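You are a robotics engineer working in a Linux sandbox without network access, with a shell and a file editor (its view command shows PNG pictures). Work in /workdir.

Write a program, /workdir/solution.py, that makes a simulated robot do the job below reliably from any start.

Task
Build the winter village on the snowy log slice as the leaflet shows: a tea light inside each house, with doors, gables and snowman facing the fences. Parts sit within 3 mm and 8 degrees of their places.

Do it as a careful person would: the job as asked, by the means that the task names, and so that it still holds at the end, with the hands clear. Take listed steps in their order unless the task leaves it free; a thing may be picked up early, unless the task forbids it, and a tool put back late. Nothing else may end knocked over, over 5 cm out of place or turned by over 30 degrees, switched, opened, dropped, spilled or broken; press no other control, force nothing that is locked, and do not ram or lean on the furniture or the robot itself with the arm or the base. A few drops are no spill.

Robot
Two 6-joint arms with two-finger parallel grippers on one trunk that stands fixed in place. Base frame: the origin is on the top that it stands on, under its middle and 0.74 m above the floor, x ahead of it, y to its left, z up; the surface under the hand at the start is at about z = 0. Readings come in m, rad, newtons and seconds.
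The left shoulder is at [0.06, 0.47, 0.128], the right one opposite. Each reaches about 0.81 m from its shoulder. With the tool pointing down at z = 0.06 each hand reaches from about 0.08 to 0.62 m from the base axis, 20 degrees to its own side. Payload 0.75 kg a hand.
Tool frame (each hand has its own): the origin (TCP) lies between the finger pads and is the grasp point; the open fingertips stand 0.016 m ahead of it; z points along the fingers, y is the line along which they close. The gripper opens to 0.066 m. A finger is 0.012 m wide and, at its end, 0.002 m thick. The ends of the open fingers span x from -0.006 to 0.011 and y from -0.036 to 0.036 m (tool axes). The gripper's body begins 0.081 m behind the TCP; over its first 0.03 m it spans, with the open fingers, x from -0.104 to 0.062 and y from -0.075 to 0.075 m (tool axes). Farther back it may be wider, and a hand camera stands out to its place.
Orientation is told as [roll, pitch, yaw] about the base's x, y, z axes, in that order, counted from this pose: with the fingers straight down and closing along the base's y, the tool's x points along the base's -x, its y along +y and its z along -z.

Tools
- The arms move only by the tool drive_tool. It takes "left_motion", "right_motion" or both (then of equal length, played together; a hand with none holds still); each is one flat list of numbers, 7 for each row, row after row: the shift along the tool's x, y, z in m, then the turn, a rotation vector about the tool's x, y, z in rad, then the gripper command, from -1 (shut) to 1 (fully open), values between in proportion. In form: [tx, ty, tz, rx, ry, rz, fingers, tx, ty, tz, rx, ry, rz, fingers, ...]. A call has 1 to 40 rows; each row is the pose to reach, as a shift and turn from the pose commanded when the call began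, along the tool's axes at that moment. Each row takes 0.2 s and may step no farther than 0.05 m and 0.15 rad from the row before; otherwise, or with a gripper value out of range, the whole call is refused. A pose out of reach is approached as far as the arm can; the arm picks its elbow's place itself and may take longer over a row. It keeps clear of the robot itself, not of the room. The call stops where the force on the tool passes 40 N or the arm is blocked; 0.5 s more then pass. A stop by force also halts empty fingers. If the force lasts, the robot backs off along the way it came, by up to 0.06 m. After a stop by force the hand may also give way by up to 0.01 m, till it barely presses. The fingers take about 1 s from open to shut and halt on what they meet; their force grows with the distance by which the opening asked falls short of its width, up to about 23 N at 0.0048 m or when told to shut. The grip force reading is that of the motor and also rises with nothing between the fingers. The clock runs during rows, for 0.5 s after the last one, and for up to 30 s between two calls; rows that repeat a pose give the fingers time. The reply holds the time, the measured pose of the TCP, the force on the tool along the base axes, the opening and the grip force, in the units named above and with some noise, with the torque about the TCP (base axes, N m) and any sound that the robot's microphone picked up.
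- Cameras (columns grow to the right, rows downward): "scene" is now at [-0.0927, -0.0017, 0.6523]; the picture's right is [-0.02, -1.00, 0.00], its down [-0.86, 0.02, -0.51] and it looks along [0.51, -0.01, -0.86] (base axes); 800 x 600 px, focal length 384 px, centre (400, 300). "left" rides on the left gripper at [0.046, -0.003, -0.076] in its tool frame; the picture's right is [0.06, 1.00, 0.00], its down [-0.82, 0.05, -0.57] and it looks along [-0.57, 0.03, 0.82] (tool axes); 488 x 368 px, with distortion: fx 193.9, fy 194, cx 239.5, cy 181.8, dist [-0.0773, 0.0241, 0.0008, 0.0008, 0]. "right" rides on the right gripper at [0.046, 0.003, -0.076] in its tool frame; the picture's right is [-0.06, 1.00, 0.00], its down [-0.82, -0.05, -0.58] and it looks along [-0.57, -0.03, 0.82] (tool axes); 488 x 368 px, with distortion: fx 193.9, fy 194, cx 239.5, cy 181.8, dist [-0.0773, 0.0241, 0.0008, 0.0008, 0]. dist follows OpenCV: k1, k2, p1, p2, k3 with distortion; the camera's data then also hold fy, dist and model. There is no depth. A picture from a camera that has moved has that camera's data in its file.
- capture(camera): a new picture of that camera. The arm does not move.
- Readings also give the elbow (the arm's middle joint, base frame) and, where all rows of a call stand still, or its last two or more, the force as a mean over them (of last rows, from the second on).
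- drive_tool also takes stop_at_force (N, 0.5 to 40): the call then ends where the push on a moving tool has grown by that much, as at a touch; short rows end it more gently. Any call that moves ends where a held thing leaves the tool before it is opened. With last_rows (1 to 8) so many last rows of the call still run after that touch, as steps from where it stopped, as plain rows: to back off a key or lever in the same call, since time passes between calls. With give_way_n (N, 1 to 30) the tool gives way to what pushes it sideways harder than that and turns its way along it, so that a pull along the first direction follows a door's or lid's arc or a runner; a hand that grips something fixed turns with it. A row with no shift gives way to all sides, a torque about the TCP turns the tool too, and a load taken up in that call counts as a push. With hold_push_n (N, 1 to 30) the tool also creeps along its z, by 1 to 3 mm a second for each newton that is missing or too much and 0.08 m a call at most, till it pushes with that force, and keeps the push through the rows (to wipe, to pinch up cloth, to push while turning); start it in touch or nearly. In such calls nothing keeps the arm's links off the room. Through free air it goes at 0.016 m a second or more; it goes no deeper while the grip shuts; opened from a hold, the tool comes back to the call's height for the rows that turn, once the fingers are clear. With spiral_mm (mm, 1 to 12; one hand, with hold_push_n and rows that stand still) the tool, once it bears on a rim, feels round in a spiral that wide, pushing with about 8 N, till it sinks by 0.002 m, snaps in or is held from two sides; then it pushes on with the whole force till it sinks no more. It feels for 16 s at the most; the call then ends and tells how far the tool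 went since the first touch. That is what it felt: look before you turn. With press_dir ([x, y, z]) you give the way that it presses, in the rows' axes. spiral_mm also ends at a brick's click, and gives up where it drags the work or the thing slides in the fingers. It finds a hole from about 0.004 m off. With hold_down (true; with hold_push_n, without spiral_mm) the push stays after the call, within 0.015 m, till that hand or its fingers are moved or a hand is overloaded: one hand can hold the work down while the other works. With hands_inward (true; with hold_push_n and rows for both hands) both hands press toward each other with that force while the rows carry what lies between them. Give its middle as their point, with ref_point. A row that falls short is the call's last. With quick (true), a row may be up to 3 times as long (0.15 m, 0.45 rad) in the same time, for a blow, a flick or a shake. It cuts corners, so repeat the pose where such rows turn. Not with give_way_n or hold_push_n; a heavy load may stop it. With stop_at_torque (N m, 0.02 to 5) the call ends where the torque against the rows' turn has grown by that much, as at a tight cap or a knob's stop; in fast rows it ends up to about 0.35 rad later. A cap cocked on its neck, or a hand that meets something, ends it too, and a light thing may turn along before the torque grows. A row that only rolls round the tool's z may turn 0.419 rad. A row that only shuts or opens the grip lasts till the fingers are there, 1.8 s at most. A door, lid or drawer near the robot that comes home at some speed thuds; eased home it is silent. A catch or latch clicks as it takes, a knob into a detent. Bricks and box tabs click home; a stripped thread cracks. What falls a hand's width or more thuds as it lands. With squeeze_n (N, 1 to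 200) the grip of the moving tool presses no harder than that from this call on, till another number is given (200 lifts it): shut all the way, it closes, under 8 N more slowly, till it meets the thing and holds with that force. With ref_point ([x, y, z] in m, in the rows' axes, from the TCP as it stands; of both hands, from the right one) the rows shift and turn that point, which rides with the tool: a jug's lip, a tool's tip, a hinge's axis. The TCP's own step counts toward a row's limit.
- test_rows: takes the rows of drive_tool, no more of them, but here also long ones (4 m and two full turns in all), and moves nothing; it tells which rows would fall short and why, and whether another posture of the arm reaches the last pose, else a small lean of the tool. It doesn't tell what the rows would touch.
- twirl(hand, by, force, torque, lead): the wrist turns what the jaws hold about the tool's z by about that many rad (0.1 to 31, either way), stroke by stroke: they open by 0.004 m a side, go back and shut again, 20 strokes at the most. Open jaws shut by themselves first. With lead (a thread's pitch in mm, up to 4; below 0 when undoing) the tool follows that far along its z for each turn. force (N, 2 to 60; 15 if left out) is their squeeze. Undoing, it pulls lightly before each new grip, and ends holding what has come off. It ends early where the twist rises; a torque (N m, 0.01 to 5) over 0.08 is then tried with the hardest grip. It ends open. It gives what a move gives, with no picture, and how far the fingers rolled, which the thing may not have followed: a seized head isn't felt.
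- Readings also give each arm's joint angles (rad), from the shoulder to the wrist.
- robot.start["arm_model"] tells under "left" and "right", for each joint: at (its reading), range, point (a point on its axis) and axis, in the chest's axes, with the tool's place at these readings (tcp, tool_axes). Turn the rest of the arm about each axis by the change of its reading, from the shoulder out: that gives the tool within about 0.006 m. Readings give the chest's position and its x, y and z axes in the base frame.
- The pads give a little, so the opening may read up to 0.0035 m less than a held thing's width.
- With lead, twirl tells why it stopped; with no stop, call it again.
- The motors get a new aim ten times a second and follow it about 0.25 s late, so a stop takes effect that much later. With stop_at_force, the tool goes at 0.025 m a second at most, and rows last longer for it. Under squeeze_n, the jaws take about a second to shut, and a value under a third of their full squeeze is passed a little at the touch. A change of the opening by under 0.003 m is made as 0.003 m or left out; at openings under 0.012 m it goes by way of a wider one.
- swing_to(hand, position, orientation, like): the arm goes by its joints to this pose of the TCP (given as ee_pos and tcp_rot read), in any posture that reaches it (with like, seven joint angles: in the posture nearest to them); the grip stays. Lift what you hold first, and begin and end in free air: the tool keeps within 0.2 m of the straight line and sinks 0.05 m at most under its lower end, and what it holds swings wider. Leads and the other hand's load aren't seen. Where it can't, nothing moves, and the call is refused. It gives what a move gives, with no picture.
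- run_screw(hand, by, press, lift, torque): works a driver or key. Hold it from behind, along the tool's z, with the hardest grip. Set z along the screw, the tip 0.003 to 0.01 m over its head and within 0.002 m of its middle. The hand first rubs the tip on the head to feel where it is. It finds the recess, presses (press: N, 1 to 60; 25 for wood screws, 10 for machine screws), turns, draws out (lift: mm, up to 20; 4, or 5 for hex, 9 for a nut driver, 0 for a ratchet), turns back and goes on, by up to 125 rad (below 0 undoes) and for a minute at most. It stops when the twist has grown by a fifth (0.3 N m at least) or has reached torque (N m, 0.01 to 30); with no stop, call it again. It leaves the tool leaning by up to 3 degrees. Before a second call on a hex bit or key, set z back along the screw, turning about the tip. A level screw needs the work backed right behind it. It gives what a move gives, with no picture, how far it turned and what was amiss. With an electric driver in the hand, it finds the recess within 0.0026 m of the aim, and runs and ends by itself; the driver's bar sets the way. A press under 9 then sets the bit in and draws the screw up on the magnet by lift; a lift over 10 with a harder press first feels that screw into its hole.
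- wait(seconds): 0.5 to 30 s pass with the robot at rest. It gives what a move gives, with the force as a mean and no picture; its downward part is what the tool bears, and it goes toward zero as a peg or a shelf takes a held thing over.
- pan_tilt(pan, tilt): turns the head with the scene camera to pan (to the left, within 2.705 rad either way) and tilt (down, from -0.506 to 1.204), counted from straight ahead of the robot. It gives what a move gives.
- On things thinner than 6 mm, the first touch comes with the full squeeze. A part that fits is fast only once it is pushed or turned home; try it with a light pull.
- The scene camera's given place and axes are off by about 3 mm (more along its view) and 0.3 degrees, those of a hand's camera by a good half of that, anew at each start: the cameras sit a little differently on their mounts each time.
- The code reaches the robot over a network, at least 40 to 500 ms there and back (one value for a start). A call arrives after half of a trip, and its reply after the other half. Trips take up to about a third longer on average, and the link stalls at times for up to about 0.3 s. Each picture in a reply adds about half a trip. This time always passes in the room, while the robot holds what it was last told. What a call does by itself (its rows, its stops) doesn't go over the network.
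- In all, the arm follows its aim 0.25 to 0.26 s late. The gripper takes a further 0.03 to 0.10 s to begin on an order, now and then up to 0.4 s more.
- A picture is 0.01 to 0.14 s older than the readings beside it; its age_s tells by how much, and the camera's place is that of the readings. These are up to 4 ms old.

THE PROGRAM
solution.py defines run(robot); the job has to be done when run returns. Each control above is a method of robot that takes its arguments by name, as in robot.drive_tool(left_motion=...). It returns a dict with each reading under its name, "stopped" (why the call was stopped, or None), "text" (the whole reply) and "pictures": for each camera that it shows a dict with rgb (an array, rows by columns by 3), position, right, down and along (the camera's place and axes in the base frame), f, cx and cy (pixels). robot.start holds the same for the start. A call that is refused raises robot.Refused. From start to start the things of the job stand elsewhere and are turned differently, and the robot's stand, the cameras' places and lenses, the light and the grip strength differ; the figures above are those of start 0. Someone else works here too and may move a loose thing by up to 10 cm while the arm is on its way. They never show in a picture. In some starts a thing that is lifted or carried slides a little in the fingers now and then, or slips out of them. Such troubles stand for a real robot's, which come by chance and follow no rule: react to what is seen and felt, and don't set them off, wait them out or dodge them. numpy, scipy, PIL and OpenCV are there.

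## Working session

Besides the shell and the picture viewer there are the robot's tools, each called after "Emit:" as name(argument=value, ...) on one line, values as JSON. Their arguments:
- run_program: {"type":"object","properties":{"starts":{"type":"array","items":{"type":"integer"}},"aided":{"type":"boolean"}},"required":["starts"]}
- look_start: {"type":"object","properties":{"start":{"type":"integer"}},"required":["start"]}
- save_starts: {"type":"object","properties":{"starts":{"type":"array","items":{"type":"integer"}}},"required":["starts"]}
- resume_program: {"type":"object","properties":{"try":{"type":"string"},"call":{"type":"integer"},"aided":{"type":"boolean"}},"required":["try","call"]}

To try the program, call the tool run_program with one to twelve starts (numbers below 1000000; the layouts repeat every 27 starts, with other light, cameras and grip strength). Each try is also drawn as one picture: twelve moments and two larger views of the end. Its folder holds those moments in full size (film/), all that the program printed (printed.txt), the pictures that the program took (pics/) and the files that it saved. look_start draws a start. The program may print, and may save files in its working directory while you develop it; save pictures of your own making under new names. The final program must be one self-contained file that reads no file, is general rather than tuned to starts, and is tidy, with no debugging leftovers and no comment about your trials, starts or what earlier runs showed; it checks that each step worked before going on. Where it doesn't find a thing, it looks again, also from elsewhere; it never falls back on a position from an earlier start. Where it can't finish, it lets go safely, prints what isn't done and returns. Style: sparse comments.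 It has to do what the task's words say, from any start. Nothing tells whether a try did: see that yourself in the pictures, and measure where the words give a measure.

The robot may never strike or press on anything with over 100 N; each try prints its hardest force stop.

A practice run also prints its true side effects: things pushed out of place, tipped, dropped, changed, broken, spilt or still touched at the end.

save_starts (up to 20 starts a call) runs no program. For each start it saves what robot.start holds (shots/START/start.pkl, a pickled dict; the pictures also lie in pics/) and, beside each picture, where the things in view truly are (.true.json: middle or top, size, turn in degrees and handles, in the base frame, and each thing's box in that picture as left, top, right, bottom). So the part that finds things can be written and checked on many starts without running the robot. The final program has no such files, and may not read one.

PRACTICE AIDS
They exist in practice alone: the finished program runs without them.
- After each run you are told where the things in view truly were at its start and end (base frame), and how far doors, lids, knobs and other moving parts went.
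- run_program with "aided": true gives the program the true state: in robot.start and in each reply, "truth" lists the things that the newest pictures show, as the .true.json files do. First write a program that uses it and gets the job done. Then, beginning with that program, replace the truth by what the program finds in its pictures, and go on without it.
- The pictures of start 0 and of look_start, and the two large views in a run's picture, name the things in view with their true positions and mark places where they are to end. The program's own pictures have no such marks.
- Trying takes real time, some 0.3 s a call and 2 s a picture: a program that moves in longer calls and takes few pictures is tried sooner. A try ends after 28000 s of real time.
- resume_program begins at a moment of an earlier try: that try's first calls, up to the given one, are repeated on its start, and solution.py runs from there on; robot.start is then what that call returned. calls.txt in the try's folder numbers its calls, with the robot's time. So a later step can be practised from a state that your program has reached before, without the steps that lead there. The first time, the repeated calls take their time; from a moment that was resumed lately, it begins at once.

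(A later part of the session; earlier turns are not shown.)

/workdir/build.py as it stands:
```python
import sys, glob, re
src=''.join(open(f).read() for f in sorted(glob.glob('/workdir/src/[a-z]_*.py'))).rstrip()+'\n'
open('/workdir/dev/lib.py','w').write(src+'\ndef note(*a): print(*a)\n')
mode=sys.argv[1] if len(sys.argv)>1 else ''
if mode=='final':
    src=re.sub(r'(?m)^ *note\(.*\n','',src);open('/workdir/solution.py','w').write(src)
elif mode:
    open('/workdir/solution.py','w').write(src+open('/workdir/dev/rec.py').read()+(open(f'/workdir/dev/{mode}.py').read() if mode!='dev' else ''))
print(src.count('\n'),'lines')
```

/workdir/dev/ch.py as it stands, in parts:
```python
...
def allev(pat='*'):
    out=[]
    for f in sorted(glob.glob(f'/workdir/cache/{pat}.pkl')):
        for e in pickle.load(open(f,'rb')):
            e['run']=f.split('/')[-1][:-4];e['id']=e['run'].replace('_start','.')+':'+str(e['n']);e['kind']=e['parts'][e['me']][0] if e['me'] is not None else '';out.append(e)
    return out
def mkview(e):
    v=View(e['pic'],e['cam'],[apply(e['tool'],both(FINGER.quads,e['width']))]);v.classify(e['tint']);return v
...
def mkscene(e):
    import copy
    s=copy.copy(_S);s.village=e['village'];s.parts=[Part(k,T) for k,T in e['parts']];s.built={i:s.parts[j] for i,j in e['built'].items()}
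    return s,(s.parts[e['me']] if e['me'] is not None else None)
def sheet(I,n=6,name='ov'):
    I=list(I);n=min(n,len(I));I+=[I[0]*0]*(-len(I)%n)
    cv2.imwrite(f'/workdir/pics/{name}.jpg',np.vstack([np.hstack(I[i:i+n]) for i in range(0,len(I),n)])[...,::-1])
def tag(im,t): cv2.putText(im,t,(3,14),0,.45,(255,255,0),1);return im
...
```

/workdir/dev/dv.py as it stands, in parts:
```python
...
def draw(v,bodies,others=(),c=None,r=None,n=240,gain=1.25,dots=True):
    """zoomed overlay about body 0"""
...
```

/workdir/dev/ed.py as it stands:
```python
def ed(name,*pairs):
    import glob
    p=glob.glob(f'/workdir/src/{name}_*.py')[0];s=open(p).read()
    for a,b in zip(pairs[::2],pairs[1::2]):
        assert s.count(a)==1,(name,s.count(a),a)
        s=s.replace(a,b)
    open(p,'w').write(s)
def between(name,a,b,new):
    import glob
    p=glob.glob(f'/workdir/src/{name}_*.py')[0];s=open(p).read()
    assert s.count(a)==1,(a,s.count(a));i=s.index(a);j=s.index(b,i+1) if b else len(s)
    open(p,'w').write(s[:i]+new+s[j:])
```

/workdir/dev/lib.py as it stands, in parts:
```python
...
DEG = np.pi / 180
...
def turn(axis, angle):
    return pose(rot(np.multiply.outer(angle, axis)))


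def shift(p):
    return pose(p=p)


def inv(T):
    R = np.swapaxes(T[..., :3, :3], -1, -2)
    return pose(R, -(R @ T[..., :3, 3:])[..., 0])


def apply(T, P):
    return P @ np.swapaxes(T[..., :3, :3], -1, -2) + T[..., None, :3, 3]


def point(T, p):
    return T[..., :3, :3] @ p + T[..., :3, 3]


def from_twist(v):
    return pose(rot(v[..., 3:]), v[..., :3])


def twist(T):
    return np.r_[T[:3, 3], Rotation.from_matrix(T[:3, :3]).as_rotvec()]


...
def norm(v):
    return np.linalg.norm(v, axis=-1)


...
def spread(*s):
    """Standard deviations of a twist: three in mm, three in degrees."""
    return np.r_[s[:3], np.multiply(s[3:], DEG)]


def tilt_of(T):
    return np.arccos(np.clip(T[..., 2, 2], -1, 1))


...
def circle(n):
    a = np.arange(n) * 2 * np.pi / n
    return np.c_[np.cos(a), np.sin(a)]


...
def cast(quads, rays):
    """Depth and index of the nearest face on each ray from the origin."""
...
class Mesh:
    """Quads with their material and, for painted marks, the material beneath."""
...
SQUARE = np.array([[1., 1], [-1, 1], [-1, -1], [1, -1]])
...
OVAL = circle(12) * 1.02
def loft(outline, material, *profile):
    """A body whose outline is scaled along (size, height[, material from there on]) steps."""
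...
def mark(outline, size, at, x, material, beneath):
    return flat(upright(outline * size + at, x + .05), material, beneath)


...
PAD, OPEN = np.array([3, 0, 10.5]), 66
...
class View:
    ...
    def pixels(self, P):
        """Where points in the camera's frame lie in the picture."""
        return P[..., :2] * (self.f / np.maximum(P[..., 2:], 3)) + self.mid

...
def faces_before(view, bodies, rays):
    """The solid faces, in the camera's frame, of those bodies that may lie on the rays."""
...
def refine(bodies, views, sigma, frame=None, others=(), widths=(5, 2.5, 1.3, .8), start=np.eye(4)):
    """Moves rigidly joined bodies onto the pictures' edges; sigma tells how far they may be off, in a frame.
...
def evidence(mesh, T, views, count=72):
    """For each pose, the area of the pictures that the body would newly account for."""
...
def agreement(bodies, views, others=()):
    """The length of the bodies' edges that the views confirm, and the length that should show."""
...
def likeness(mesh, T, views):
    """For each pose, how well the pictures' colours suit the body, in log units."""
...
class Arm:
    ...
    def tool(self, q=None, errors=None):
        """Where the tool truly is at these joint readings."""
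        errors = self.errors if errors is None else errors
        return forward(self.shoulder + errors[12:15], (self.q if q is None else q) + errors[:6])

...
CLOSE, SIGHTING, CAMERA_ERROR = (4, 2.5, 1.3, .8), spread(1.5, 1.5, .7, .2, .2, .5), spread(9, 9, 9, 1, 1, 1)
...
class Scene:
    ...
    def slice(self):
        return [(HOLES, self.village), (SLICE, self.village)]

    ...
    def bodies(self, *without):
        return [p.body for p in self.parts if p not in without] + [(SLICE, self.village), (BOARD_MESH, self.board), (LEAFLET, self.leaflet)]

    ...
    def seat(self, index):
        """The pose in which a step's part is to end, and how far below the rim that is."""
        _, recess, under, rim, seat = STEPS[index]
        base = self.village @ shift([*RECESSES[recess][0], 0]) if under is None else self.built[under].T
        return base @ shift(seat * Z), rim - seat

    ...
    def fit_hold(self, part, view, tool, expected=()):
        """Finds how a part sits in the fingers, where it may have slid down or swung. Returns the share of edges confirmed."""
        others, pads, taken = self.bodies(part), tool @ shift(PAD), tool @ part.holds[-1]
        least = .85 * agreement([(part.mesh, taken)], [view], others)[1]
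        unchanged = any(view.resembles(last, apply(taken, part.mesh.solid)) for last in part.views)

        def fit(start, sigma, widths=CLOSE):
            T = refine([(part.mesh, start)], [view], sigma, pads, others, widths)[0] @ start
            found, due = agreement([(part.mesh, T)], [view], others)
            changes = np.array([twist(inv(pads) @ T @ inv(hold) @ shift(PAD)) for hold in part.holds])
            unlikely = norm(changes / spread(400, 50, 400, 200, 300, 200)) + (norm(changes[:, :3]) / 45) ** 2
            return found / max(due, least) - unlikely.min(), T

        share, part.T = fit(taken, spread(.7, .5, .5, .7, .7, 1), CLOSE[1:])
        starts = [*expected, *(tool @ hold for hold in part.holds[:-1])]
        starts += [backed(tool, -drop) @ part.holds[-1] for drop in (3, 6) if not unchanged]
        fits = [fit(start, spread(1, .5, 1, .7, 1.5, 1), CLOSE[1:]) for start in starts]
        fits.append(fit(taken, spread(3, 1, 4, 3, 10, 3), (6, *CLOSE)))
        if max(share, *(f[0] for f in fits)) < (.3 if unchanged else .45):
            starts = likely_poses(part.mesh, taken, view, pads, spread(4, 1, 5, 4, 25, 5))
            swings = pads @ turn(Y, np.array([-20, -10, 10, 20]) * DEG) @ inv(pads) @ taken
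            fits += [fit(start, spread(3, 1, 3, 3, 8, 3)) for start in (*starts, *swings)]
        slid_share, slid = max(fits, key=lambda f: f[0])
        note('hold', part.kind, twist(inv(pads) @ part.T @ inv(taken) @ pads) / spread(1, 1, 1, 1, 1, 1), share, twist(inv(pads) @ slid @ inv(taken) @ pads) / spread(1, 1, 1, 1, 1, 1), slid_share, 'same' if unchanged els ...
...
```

```bash
cd /workdir && grep -n -A12 "def tower_mesh" src/b_models.py; cat > /tmp/t.py <<'E'
from ch import *
lib.note=lambda *a:None;I=[]
for run,ns in (('024_start109',(297,311,324)),('023_start103',(388,402)),('023_start107',(372,)),('022_start94',(417,)),('024_start114',(307,))):
    E=[e for e in allev(run) if e['kind']=='tower' and e['who'][0]=='check_hold']
    for n in ns:
        e=min(E,key=lambda e:abs(e['n']-n));s,p=mkscene(e);v=mkview(e);p.holds=[e['as_taken']];p.oriented=True
        sh=s.fit_hold(p,v,e['tool']);print(e['id'],round(sh,2),p.T[:3,3].round(1),(v.T[:3,3]-p.T[:3,3]).round())
        I.append(tag(draw(v,[p.body]+s.slice()[:1],s.bodies(p),n=400,c=point(p.T,[0,0,12]),r=42,gain=1.1),e['id']))
sheet(I,4)
E
dev/py /tmp/t.py; grep -h "hold tower" runs/024_start109/log.txt runs/023_start103/log.txt | cut -c1-130
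```

```text
024.109:296 0.8 [425.9 194.1  37.3] [ -4.  84. 119.]
024.109:310 0.68 [395.4 -43.2  45.6] [  1.  81. 120.]
024.109:324 0.75 [397.4 -43.5  46.2] [  0.  79. 118.]
023.103:388 0.78 [397.2 -45.7  69.2] [ -3.  81. 141.]
023.103:401 0.75 [395.8 -42.9  47.1] [ -1.  81. 136.]
023.107:370 0.79 [398.  -42.7  71.1] [ -1.  80. 123.]
022.94:416 0.77 [396.1 -41.   43.6] [ -1.  76. 130.]
024.114:308 0.76 [397.2 -43.   45.5] [ -0.  80. 118.]
[296] hold tower [-0.7 -0.2 -0.6 -1.1 -1.6 0.2] 0.80 [-0.3 -0.1 -1.6 -1.4 -2.2 -0.2] 0.80 new
[298] hold tower [-0.2 -0.1 -0.5 -1.1 0.2 0.2] 0.76 [-0.3 -0.1 -1.6 -1.5 -2.2 -0.3] 0.75 same
[300] hold tower [-0.2 -0.2 -0.5 -1.0 0.1 0.3] 0.78 [-0.2 -0.0 -0.8 -1.6 -0.3 -0.4] 0.78 same
[308] hold tower [-1.1 -0.2 -1.3 -1.2 -1.2 0.6] 0.65 [-0.9 -0.1 -2.8 -1.8 -3.5 -0.1] 0.69 new
[310] hold tower [-1.2 -0.2 -1.6 -1.0 -1.2 0.6] 0.68 [-1.0 -0.2 -2.7 -1.4 -2.8 0.3] 0.71 same
[321] hold tower [-2.5 -0.1 -1.2 -0.5 0.0 0.5] 0.57 [-1.8 -0.1 -5.0 -1.3 -2.6 -0.3] 0.70 new
[324] hold tower [0.0 0.0 0.0 0.0 0.1 -0.1] 0.75 [0.0 0.0 0.0 -0.0 0.1 -0.2] 0.75 same
[331] hold tower [-0.4 -0.0 -0.9 0.5 -1.3 -0.3] 0.72 [-0.5 -0.0 -1.7 0.4 -2.9 -0.3] 0.72 same
[333] hold tower [-0.4 0.0 -1.0 0.4 -1.3 -0.4] 0.75 [-0.4 -0.0 -1.3 0.5 -2.1 -0.2] 0.74 same
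[341] hold tower [-1.3 0.1 -1.5 0.4 2.3 -0.7] 0.70 [-0.5 -0.2 -2.5 1.0 2.7 0.2] 0.71 new
[383] hold tower [-0.1 0.1 -0.6 -0.4 -1.7 0.1] 0.81 [0.2 0.1 -1.3 -0.5 -2.2 -0.0] 0.80 new
[385] hold tower [0.3 0.0 0.1 0.4 1.8 -0.1] 0.41 [12.4 -0.4 18.6 1.1 0.2 0.9] 0.48 new
[388] hold tower [-0.1 0.2 -0.1 -0.5 -1.5 -0.7] 0.78 [-0.0 0.3 -0.4 -0.8 -1.7 -1.1] 0.77 same
[391] hold tower [-0.1 0.2 0.2 -0.3 0.0 -0.5] 0.81 [-0.1 0.3 0.4 -0.6 0.1 -0.9] 0.80 same
[399] hold tower [-2.0 0.2 -1.7 -0.9 1.8 0.0] 0.77 [-1.7 0.2 -2.7 -1.2 1.8 -0.3] 0.77 new
[401] hold tower [-2.0 0.2 -1.9 -0.8 2.0 -0.1] 0.75 [-1.7 0.3 -2.8 -1.2 2.0 -0.6] 0.76 same
[408] hold tower [-0.3 -0.1 -0.2 -0.8 0.3 0.9] 0.37 [-2.5 0.2 -5.0 -2.2 0.9 -1.1] 0.77 new
[410] hold tower [0.0 0.1 0.0 -0.1 0.1 -0.2] 0.80 [-0.0 0.1 -0.0 -0.2 -0.0 -0.4] 0.81 same
[421] hold tower [-0.3 -0.0 -0.5 -0.6 0.9 0.3] 0.81 [-0.1 0.0 -0.7 -1.0 1.4 0.0] 0.81 same
```

View /workdir/pics/ov.jpg

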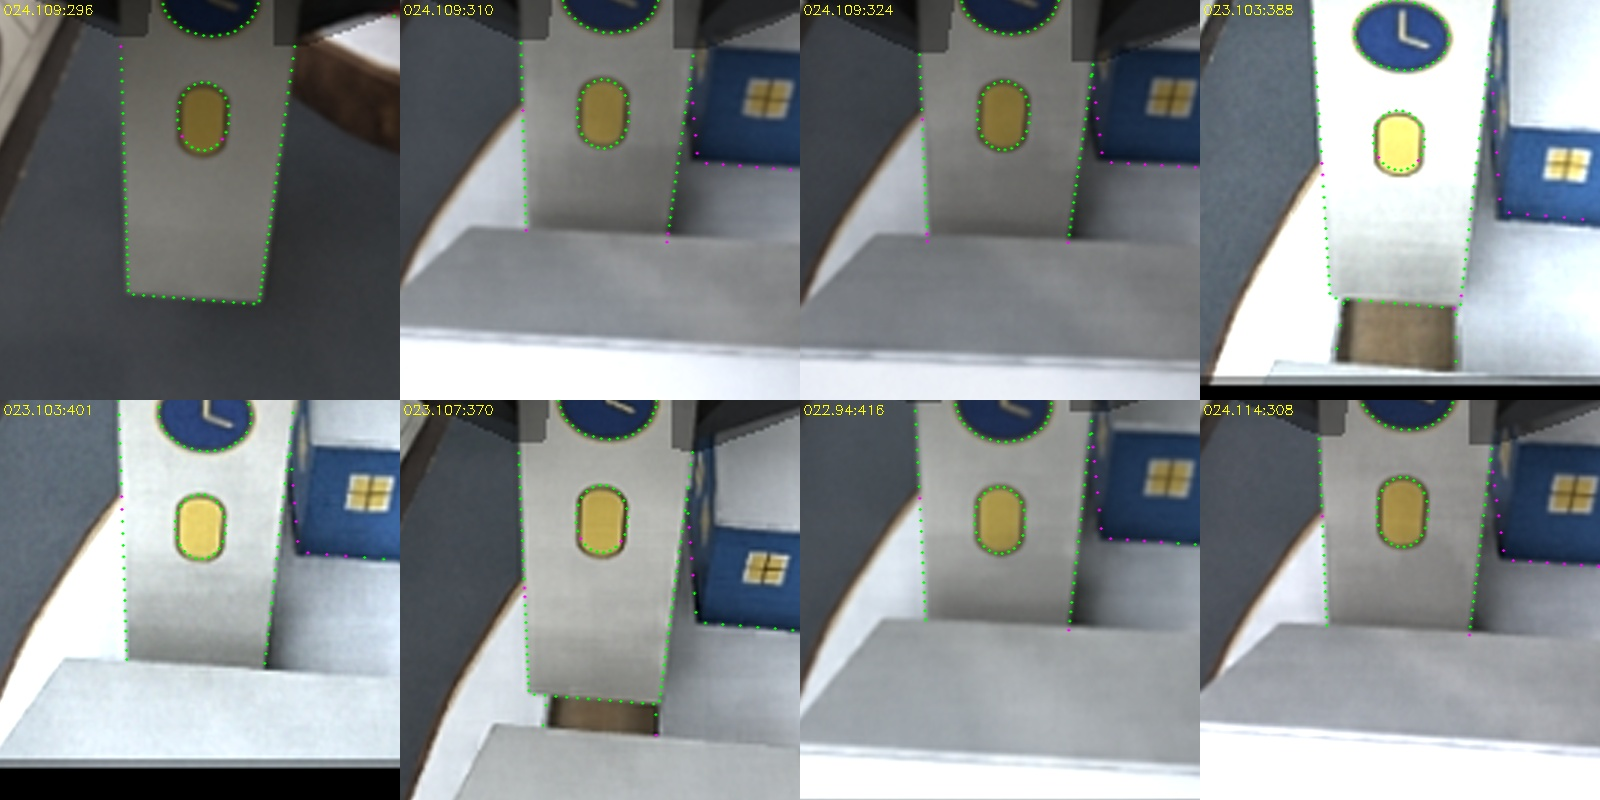

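```bash
cd /workdir && sed -n 95,212p src/b_models.py | grep -v "^$"
```

```text
def thinned(points, cell):
    return points[np.unique(np.floor(points / cell), axis=0, return_index=True)[1]]
def moved(faces, T):
    return [(apply(T, np.array(q, float)), m, b) for q, m, b in faces]
def around(faces, quarters):
    return [f for k in quarters for f in moved(faces, turn(Z, k * np.pi / 2))]
def skinned(rings, materials):
    """Faces between successive anticlockwise rings."""
    return [(np.array([a[i - 1], a[i], b[i], b[i - 1]]), m, -1)
            for a, b, m in zip(rings, rings[1:], materials) for i in range(len(a))]
def flat(ring, material, beneath=-1):
    return [([ring[0], ring[i], ring[i + 1], ring[min(i + 2, len(ring) - 1)]], material, beneath)
            for i in range(1, len(ring) - 1, 2)]
def level(outline, z):
    return np.c_[outline, np.full(len(outline), z)]
SQUARE = np.array([[1., 1], [-1, 1], [-1, -1], [1, -1]])
ROUND = circle(20) * 1.008
OVAL = circle(12) * 1.02
def loft(outline, material, *profile):
    """A body whose outline is scaled along (size, height[, material from there on]) steps."""
    materials = list(itertools.accumulate(profile, lambda m, p: p[2] if len(p) > 2 else m, initial=material))[1:]
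    rings = [level(outline * p[0], p[1]) for p in profile]
    faces = skinned(rings, materials)
    if (rings[0] != rings[-1]).any():
        faces += flat(rings[0][::-1], material) + flat(rings[-1], materials[-1])
    return faces
def block(material, x, y, z, top=None):
    outline = SQUARE * np.r_[np.diff(x), np.diff(y)] / 2 + [np.mean(x), np.mean(y)]
    return loft(outline, material, (1, z[0]), (1, z[1], material if top is None else top))
def upright(outline, x):
    """An anticlockwise (y, z) outline on the plane at x."""
    return np.c_[np.full(len(outline), x), outline]
def plate(outline, half, material, face=None):
    rings = [upright(outline, -half), upright(outline, half)]
    face = material if face is None else face
    return skinned(rings, [material]) + flat(rings[0][::-1], face) + flat(rings[1], face)
def mark(outline, size, at, x, material, beneath):
    return flat(upright(outline * size + at, x + .05), material, beneath)
def ball(radius, height, angles):
    return [(radius * np.cos(a * DEG), height + radius * np.sin(a * DEG)) for a in angles]
def house_mesh(colour):
    def windows(y):
        return [f for s in (-y, y) for f in mark(OVAL if colour == CREAM else SQUARE, (5.2, 5.8), (s, 27.7), 24, YELLOW, colour)]
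    return Mesh(loft(SQUARE, colour, (21, 0), (24, 0), (24, 46), (21, 46), (21, 0)), around(windows(9.6), (0, 1, 3)),
                around(windows(15.4) + mark(SQUARE, (6.5, 13), (0, 16), 24, DARK, colour), [2]))
def roof_mesh(colour):
    slab = plate(np.array([[27.8, 6], [29.3, 7.8], [0, 39.5], [0, 36.3]]), 25.5, WHITE)
    del slab[3]
    return Mesh(loft(SQUARE, WOOD, (20.4, 0), (20.4, 6)), plate(np.array([[-27.5, 6], [27.5, 6], [0, 36]]), 25, WHITE, colour),
                around(slab + mark(OVAL, (5, 5), (0, 17), 25, YELLOW, colour), (0, 2)))
def fir_mesh(colour, *profile):
    return Mesh(loft(ROUND, WOOD, (8, 0), (8, 20)), loft(OVAL, colour, *profile), trust=.5)
# Distance from the snowman's axis, height and heading of its eyes and buttons, and of two points in its nose.
COAL, CARROT = ((8.8, 42.5, -23), (8.8, 42.5, 23), (12.3, 25.5, 0), (12.4, 19, 0)), ((10, 40, 0), (12.5, 40, 0))
def snowman_mesh():
    def ahead(faces, height, heading=0):
        return moved(faces, shift(height * Z) @ turn(Z, heading * DEG) @ turn(Y, -np.pi / 2))
    face = ahead(loft(circle(6), ORANGE, (1.5, 7.5), (.5, 14.5)), 40)
    for radius, height, heading in COAL:
        face += ahead(loft(circle(6), BLACK, *ball(1.2, radius, (-30, 10, 60))), height, heading)
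    return Mesh(face, loft(ROUND, WHITE, (9.8, 0), *ball(12.9, 22, (-38, -12, 12, 36, 54)), (7.3, 32.6, RED), (8.8, 33),
                           (8.8, 34.6), (7, 35.2, WHITE), *ball(9, 41, (-12, 10)), (7.9, 45.1, BLACK), (9.6, 45.2),
                           (9.6, 46.6), (6.2, 46.7), (6.2, 56)))
def fence_mesh():
    picket = loft(SQUARE, RUST, ((2, 3), 10.5), ((2, 3), 31), ((2, .1), 34))[:-2]
    picket = [(q, WOOD if np.cross(q[2] - q[0], q[3] - q[1])[2] > 1 else m, b) for q, m, b in picket]
    return Mesh(block(RUST, (-2, 2), (-28, 28), (0, 10.5)), *[moved(picket, shift(y * Y)) for y in range(-25, 26, 10)],
                *[block(RUST, (-.9, .9), (y - 3, y + 3), z) for z in ((14.5, 17.5), (24.8, 27.5)) for y in range(-20, 21, 10)])
MESHES = {
    'tea light': Mesh(loft(ROUND, WHITE, (17.5, 0), (17.5, 18), (15.5, 20)),
                      loft(OVAL, YELLOW, (2, 22), (3.7, 26), (3.4, 30), (1, 36))),
    'red house': house_mesh(RED), 'white house': house_mesh(CREAM), 'blue house': house_mesh(BLUE),
    'red roof': roof_mesh(RED), 'white roof': roof_mesh(CREAM), 'blue roof': roof_mesh(BLUE),
    'tower': Mesh(loft(SQUARE, CREAM, (13, 0), (13, 84.5)), loft(SQUARE, WOOD, (5, 84.5), (5, 92)),
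                  around(mark(OVAL, (7, 7), (0, 73), 13, BLUE, CREAM)
                         + mark(OVAL, (4.2, 7.5), (0, 49.5), 13, YELLOW, CREAM), range(4))),
    'spire': Mesh(loft(SQUARE, DARK, (14.5, 0), (14.5, 12, GREEN), (8, 22), (.8, 52.5)),
                  loft(OVAL, YELLOW, *ball(2.4, 55, (-70, -25, 25, 70)))),
```

```bash
cd /workdir && cat > dev/tw.py <<'E'
from ch import *
import os
lib.note=lambda *a:None
box=Mesh(loft(SQUARE, CREAM, (13, 0), (13, 84.5)), loft(SQUARE, WOOD, (5, 84.5), (5, 92)))
out=[]
for f in sorted(glob.glob('/workdir/cache/02[234]_*.pkl')):
    E=allev(os.path.basename(f)[:-4])
    for e,nx in zip(E,E[1:]):
        if e['kind'] in ('tower','snowman','fence'):
            c=[T for k,T in nx['parts'] if k==e['kind']]
            if e['who'][0]=='check_hold':
                if nx['in_hand'] is None: continue
                e['T']=e['tool']@nx['in_hand']
            elif c: e['T']=min(c,key=lambda T:norm(T[:3,3]-e['parts'][e['me']][1][:3,3]))
            else: continue
            out.append(e)
pickle.dump(out,open('/workdir/cache/tsf.pk','wb'));print(len(out))
E
dev/py tw.py; cat > dev/tw2.py <<'E'
from ch import *
E=[e for e in pickle.load(open('/workdir/cache/tsf.pk','rb')) if e['kind']=='tower']
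box=Mesh(loft(SQUARE, CREAM, (13, 0), (13, 84.5)), loft(SQUARE, WOOD, (5, 84.5), (5, 92)))
z,y=np.mgrid[100:-8:-.125,-20:20:.125];A={}
for e in E:
    s,p=mkscene(e);v=mkview(e);T=e['T']
    if norm(T[:2,3]-[396,-42])<20 and T[2,3]<60: continue
    T=refine([(box,T)],[v],spread(1,1,1,2,2,2),None,s.bodies(p),(2.5,1.3,.8))[0]@T
    if np.divide(*agreement([(box,T)],[v],s.bodies(p)))<.6: continue
    T=max((T@turn(Z,k*np.pi/2) for k in range(4)),key=lambda T:point(inv(T),v.T[:3,3])[0])
    d=point(inv(T),v.T[:3,3])-[13,0,55];el=np.arctan2(d[2],d[0])/DEG
    uv=v.pixels(apply(inv(v.T)@T,np.c_[np.full(y.size,13.),y.ravel(),z.ravel()])).reshape(*y.shape,2)
    im=cv2.remap(v.grey,np.float32(uv),None,cv2.INTER_CUBIC);A.setdefault(int(el//10),[]).append(im/np.median(im[300:700,100:220])*150)
I=[]
for k in sorted(A):
    im=np.uint8(np.clip(np.median(A[k],0),0,255))
    for h in range(0,100,5): im[int((100-h)*8),150:170]=(255,0,0) if h%10==0 else (0,255,0)
    I.append(tag(im,f'{k*10} deg n={len(A[k])}'))
sheet(I,6)
E
dev/py tw2.py
```

```text
758
```

View /workdir/pics/ov.jpg

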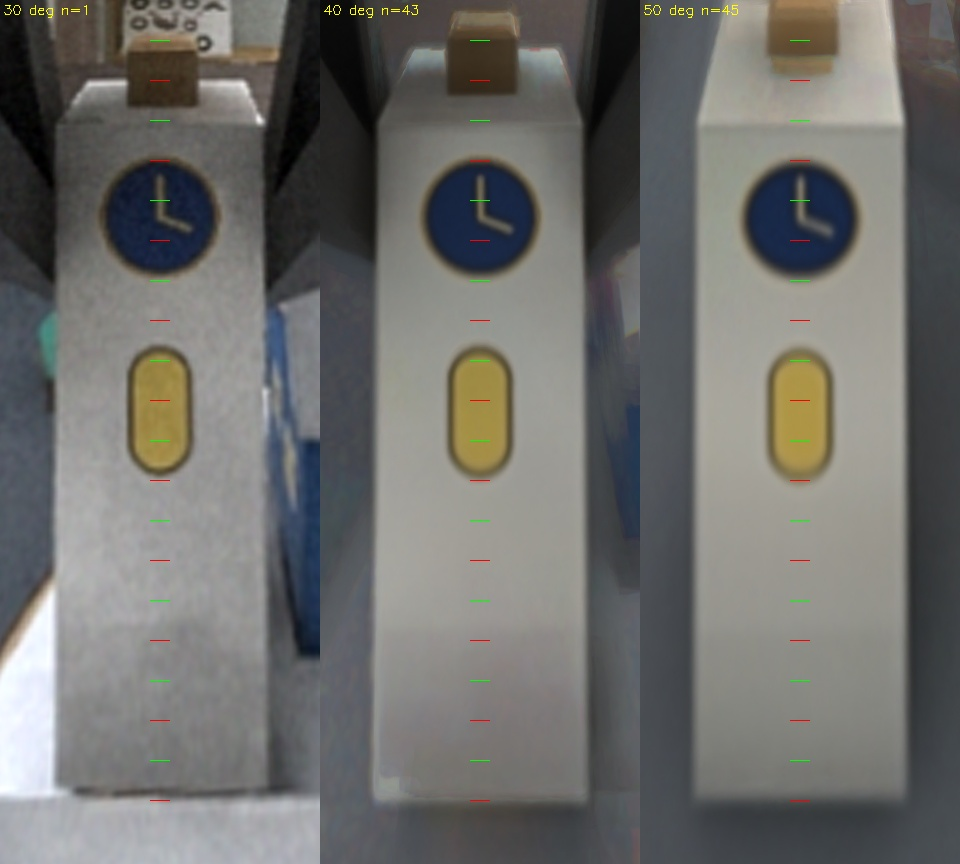

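```bash
cd /workdir && cat > dev/tw3.py <<'E'
from ch import *
E=[e for e in pickle.load(open('/workdir/cache/tsf.pk','rb')) if e['kind']=='tower' and e['who'][0]=='check_hold'];lib.note=lambda *a:None
R={}
for e in E:
    s,p=mkscene(e);v=mkview(e);p.holds=[e['as_taken']];p.oriented=True
    pads=e['tool']@shift(PAD);T=e['tool']@e['as_taken']
    T2=refine([(p.mesh,T)],[v],spread(.7,.5,.5,.7,.7,1),pads,s.bodies(p),CLOSE[1:])[0]@T
    R.setdefault(e['run'],[]).append(np.r_[inv(e['tool'])[:3,:3]@(T2[:3,3]-T[:3,3]),twist(inv(pads)@T2@inv(T)@pads)[3:]/DEG,np.divide(*agreement([(p.mesh,T2)],[v],s.bodies(p)))])
A=np.array([r[:3] for r in R.values() if len(r)>2]);print(np.median(A,0).round(2));print(A.std(0).round(2))
E
dev/py tw3.py; cat > /tmp/e.py <<'E'
from ed import *
ed('b','''(13, 0), (13, 84.5)), loft(SQUARE, WOOD, (5, 84.5), (5, 92)),''','''(13, 0), (13, 84.2)), loft(SQUARE, WOOD, (5, 84.2), (5, 92)),''',
'mark(OVAL, (7, 7), (0, 73)','mark(OVAL, 7.1, (0, 72.7)','mark(OVAL, (4.2, 7.5), (0, 49.5), 13','mark(OVAL + np.sign(OVAL) * [0, 1], 4, (0, 48.4), 13')
E
dev/py /tmp/e.py; python build.py >/dev/null; grep -n -A3 "def circle" src/*.py; dev/py tw3.py
```

```text
[[-2.12  0.39  0.4  -0.19 -1.86  0.08  0.8 ]
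 [-1.21  0.01  0.35 -0.25 -1.3  -0.09  0.76]
 [ 0.12  0.15 -0.08 -0.14  0.01 -0.02  0.78]]
[[0.35 0.87 0.23 0.66 0.34 0.48 0.03]
 [1.14 0.75 0.7  0.57 1.   0.41 0.12]
 [0.88 0.7  0.61 0.49 0.45 0.46 0.02]]
src/a_geom.py:98:def circle(n):
src/a_geom.py-99-    a = np.arange(n) * 2 * np.pi / n
src/a_geom.py-100-    return np.c_[np.cos(a), np.sin(a)]
src/a_geom.py-101-
[[-2.07  0.39  0.41 -0.2  -1.58  0.1   0.83]
 [-1.81  0.    0.45 -0.22 -1.36 -0.11  0.79]
 [-0.67  0.18  0.19 -0.14 -0.4  -0.03  0.8 ]]
[[0.32 0.86 0.25 0.66 0.26 0.48 0.03]
 [0.93 0.73 0.65 0.55 0.73 0.42 0.13]
 [0.73 0.69 0.6  0.49 0.33 0.44 0.02]]
```

```bash
cd /workdir && cat > /tmp/e.py <<'E'
from ed import *
ed('b','mark(OVAL + np.sign(OVAL) * [0, 1], 4,','mark(OBLONG, 4,','OVAL = circle(12) * 1.02\n','OVAL = circle(12) * 1.02\nOBLONG = circle(24)[1::2] * 1.02 + np.repeat([(0, 1), (0, -1)], 6, 0)\n')
ed('g','''        share, part.T = fit(taken, spread(.7, .5, .5, .7, .7, 1), CLOSE[1:])
''','''        foot = apply(inv(view.T), taken[None, :3, 3])
        hidden = cast(faces_before(view, others, foot), foot)[0][0] < 1
        share, part.T = fit(tool @ part.in_hand if hidden else taken, spread(.7, .5, .5, .7, .7, 1), CLOSE[1:])
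''','for drop in (3, 6) if not unchanged','for drop in (-6, -3, 3, 6) if not unchanged','may have slid down or swung','may have slid or swung')
E
dev/py /tmp/e.py; python build.py >/dev/null; cat > dev/sn6.py <<'E'
from ch import *
E=[e for e in pickle.load(open('/workdir/cache/tsf.pk','rb')) if e['id'] in ('024.108:508','024.108:511','024.109:513','024.109:516','022.99:514','022.96:543')];I=[]
lib.note=lambda *a:print(*[np.round(x,2) for x in a[2:6]]) if a[0]=='hold' else None
for e in E:
    s,p=mkscene(e);v=mkview(e);p.holds=[e['as_taken']];p.in_hand=e['in_hand'];p.oriented=True
    s.fit_hold(p,v,e['tool'],[s.seat(15)[0]]);I.append(tag(draw(v,[p.body],s.bodies(p),n=400,gain=1.1),e['id']));print(e['id'],e['width'],p.T[:3,3],tilt_of(p.T)/DEG)
sheet(I,3)
E
dev/py sn6.py
```

```text
[-1.47  0.31 -0.35 -0.15  1.07  1.31] 0.35 [ 1.99  0.49 -2.85 -1.09 10.74  0.47] 0.55
022.99:514 24.9 [307.13  18.76  34.82] 10.711304862801477
[-0.12 -0.38 -0.62  0.5   0.37  0.02] 0.17 [ 1.4   0.3   1.25 -0.28 20.91 -2.49] 0.44
024.108:508 25.2 [301.94  22.82  34.07] 20.770350650026966
[ 0.6  -0.18  0.48 -0.49 -0.86  0.63] 0.42 [ -1.27  -0.29  -3.42   0.45 -12.6    0.81] 0.43
024.108:511 25.2 [306.83  24.53  68.86] 1.6692704710199804
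[-0.2  -0.4  -0.17 -0.69  0.68  0.19] 0.12 [ 2.26  0.32  1.34  3.11 26.03 -1.19] 0.42
024.109:513 25.2 [300.45  22.09  34.15] 26.01366283601292
[-0.06 -0.06  0.52 -0.02  0.    0.24] 0.43 [-0.37 -0.08  0.69  0.08 -0.71  0.31] 0.44
024.109:516 25.2 [311.13  21.64  68.37] 0.4088913798517192
```

View /workdir/pics/ov.jpg

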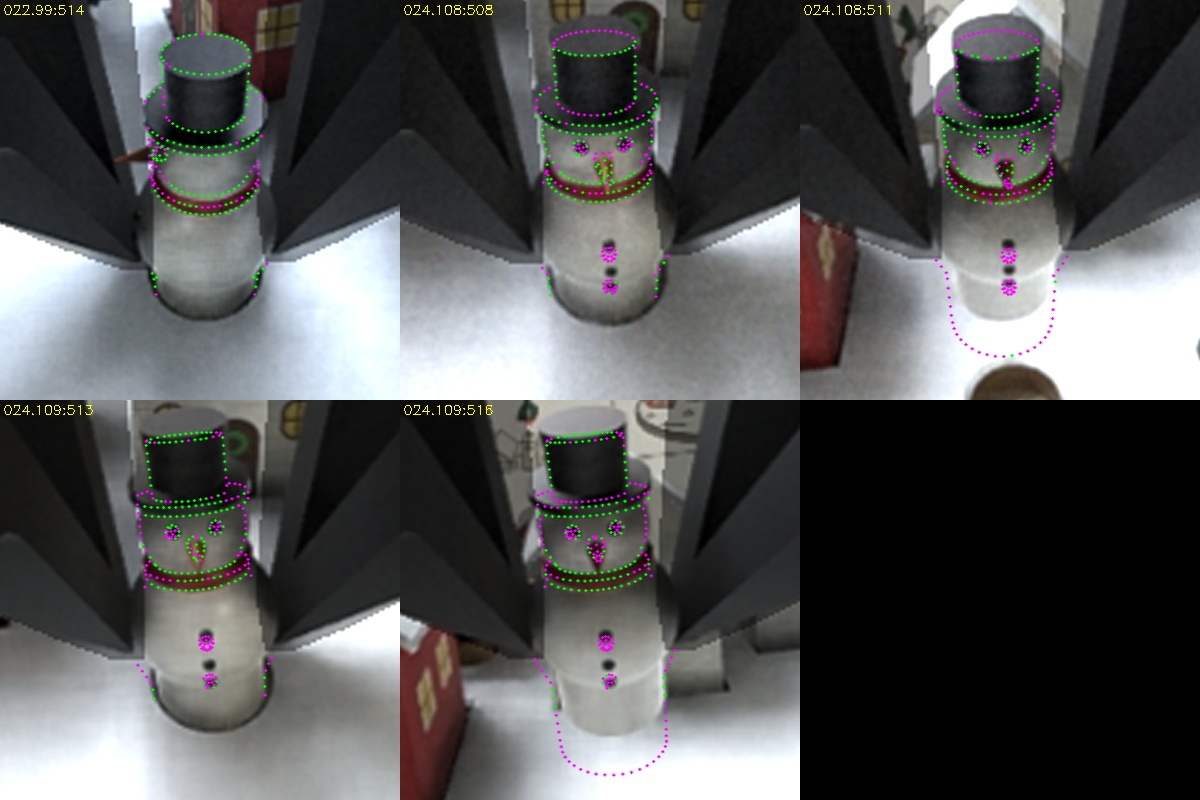

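```bash
cd /workdir && cat > dev/sn7.py <<'E'
from ch import *
E={e['id']:e for e in pickle.load(open('/workdir/cache/tsf.pk','rb'))};I=[]
for id,id0 in (('024.108:508',)*2,('024.108:511','024.108:508'),('024.109:513',)*2,('024.109:516','024.109:513')):
    e=E[id];s,p=mkscene(e);v=mkview(e);tool=e['tool'];pads=tool@shift(PAD);taken=tool@E[id0]['as_taken'];O=s.bodies(p);R=[];t=time.time()
    for i in range(250):
        T=pads@from_twist(np.random.randn(6)*spread(3,.3,3,2,10,1))@inv(pads)@taken
        T=refine([(p.mesh,T)],[v],spread(3,1,3,3,8,3),pads,O,CLOSE)[0]@T;f,d=agreement([(p.mesh,T)],[v],O);R.append((f/d,d,T))
    R.sort(key=lambda r:-r[0]);print(id,(time.time()-t)/250)
    for r in R[:2]+R[4:40:8]: print('  ',round(r[0],2),round(r[1]),(twist(inv(pads)@r[2]@inv(taken)@pads)/spread(1,1,1,1,1,1)).round(1),r[2][:3,3].round(1),evidence(p.mesh,r[2][None],[v]),likeness(p.mesh,r[2][None],[v]))
    I.append(tag(draw(v,[(p.mesh,R[0][2])],O,n=400,gain=1.1),e['id']))
sheet(I,4)
E
dev/py sn7.py
```

```text
024.108:508 0.01726883792877197
   0.52 206 [ 1.3  0.4  1.5 -0.5 21.1 -3. ] [302.   22.9  33.9] [566.19] [2270.82]
   0.52 205 [ 1.4  0.2  2.  -0.2 22.1 -2.3] [301.6  22.7  33.6] [572.23] [2290.42]
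   0.51 205 [ 1.4  0.2  1.7 -0.2 21.7 -2.4] [301.7  22.7  33.8] [570.94] [2279.6]
   0.51 208 [ 1.2  0.3  0.9 -0.2 19.7 -2.4] [302.6  22.8  34.3] [548.12] [2222.17]
   0.5 212 [ 1.1  0.2  0.7 -0.  19.1 -2.1] [302.8  22.7  34.4] [544.6] [2208.91]
   0.5 216 [ 1.5  0.3 -1.5  0.1 16.2 -1.9] [303.3  22.8  36.1] [537.55] [2182.09]
   0.5 215 [ 1.5  0.2 -2.5  0.4 14.4 -1.5] [303.8  22.7  37. ] [413.65] [2121.95]
024.108:511 0.018018990516662597
   0.48 232 [-0.3  0.  -1.6  0.2  8.4 -1.6] [311.9  23.8  73.4] [426.95] [1579.46]
   0.48 231 [-0.3 -0.  -1.7  0.4  8.4 -1.5] [311.9  23.7  73.5] [427.17] [1581.46]
   0.48 231 [-0.3  0.  -1.7  0.3  8.4 -1.5] [311.8  23.7  73.5] [424.22] [1584.9]
   0.48 231 [-0.2  0.  -1.8  0.3  8.4 -1.5] [311.7  23.7  73.6] [424.25] [1569.9]
   0.48 231 [-0.2 -0.  -1.8  0.4  8.3 -1.6] [311.8  23.7  73.6] [420.31] [1564.97]
   0.48 230 [-0.2  0.  -1.9  0.3  8.3 -1.7] [311.6  23.7  73.6] [421.75] [1569.22]
   0.48 231 [-0.1 -0.  -2.   0.4  8.3 -1.5] [311.6  23.7  73.7] [420.64] [1580.57]
024.109:513 0.016625153541564942
   0.51 191 [ 2.2  0.3  1.3  3.  26.  -1.4] [300.5  22.1  34.1] [596.13] [2464.29]
   0.51 191 [ 2.2  0.3  1.3  3.1 26.  -1.2] [300.5  22.1  34.1] [598.42] [2471.72]
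   0.51 194 [ 2.3  0.2  1.3  3.5 26.1 -0.8] [300.3  22.   34.2] [600.31] [2475.79]
   0.5 192 [ 2.4  0.3  1.1  2.9 26.2 -1.4] [300.2  22.1  34.3] [595.95] [2492.19]
   0.5 205 [ 2.5  0.5 -2.3  3.2 18.7 -1.2] [302.1  22.2  36.4] [528.22] [2358.44]
   0.5 191 [ 2.2  0.3  1.4  3.1 26.1 -1.2] [300.5  22.1  34.1] [600.65] [2464.41]
   0.5 184 [ 2.6  0.3  1.   3.  26.4 -1.3] [299.9  22.1  34.5] [597.82] [2508.]
024.109:516 0.017004963874816894
   0.47 224 [ 0.   0.3 -2.4  4.3 10.1 -0.7] [316.5  20.9  73.9] [580.52] [1428.96]
   0.47 224 [ 0.1  0.3 -2.5  4.2 10.  -0.8] [316.5  20.9  74. ] [580.58] [1421.25]
   0.47 224 [ 0.   0.3 -2.5  4.3 10.  -0.6] [316.5  20.9  74. ] [580.54] [1436.82]
   0.47 224 [-0.   0.3 -2.4  4.3 10.1 -0.7] [316.5  20.9  73.9] [580.52] [1432.16]
   0.46 223 [-0.   0.3 -2.3  4.3 10.1 -0.6] [316.6  20.8  73.9] [580.52] [1435.27]
   0.46 225 [ 0.1  0.3 -2.6  4.3 10.  -0.6] [316.4  20.9  74. ] [580.58] [1419.03]
   0.46 210 [ 0.1 -0.2  3.7  4.5 22.4 -0.1] [315.5  20.8  68.4] [631.87] [2390.89]
```

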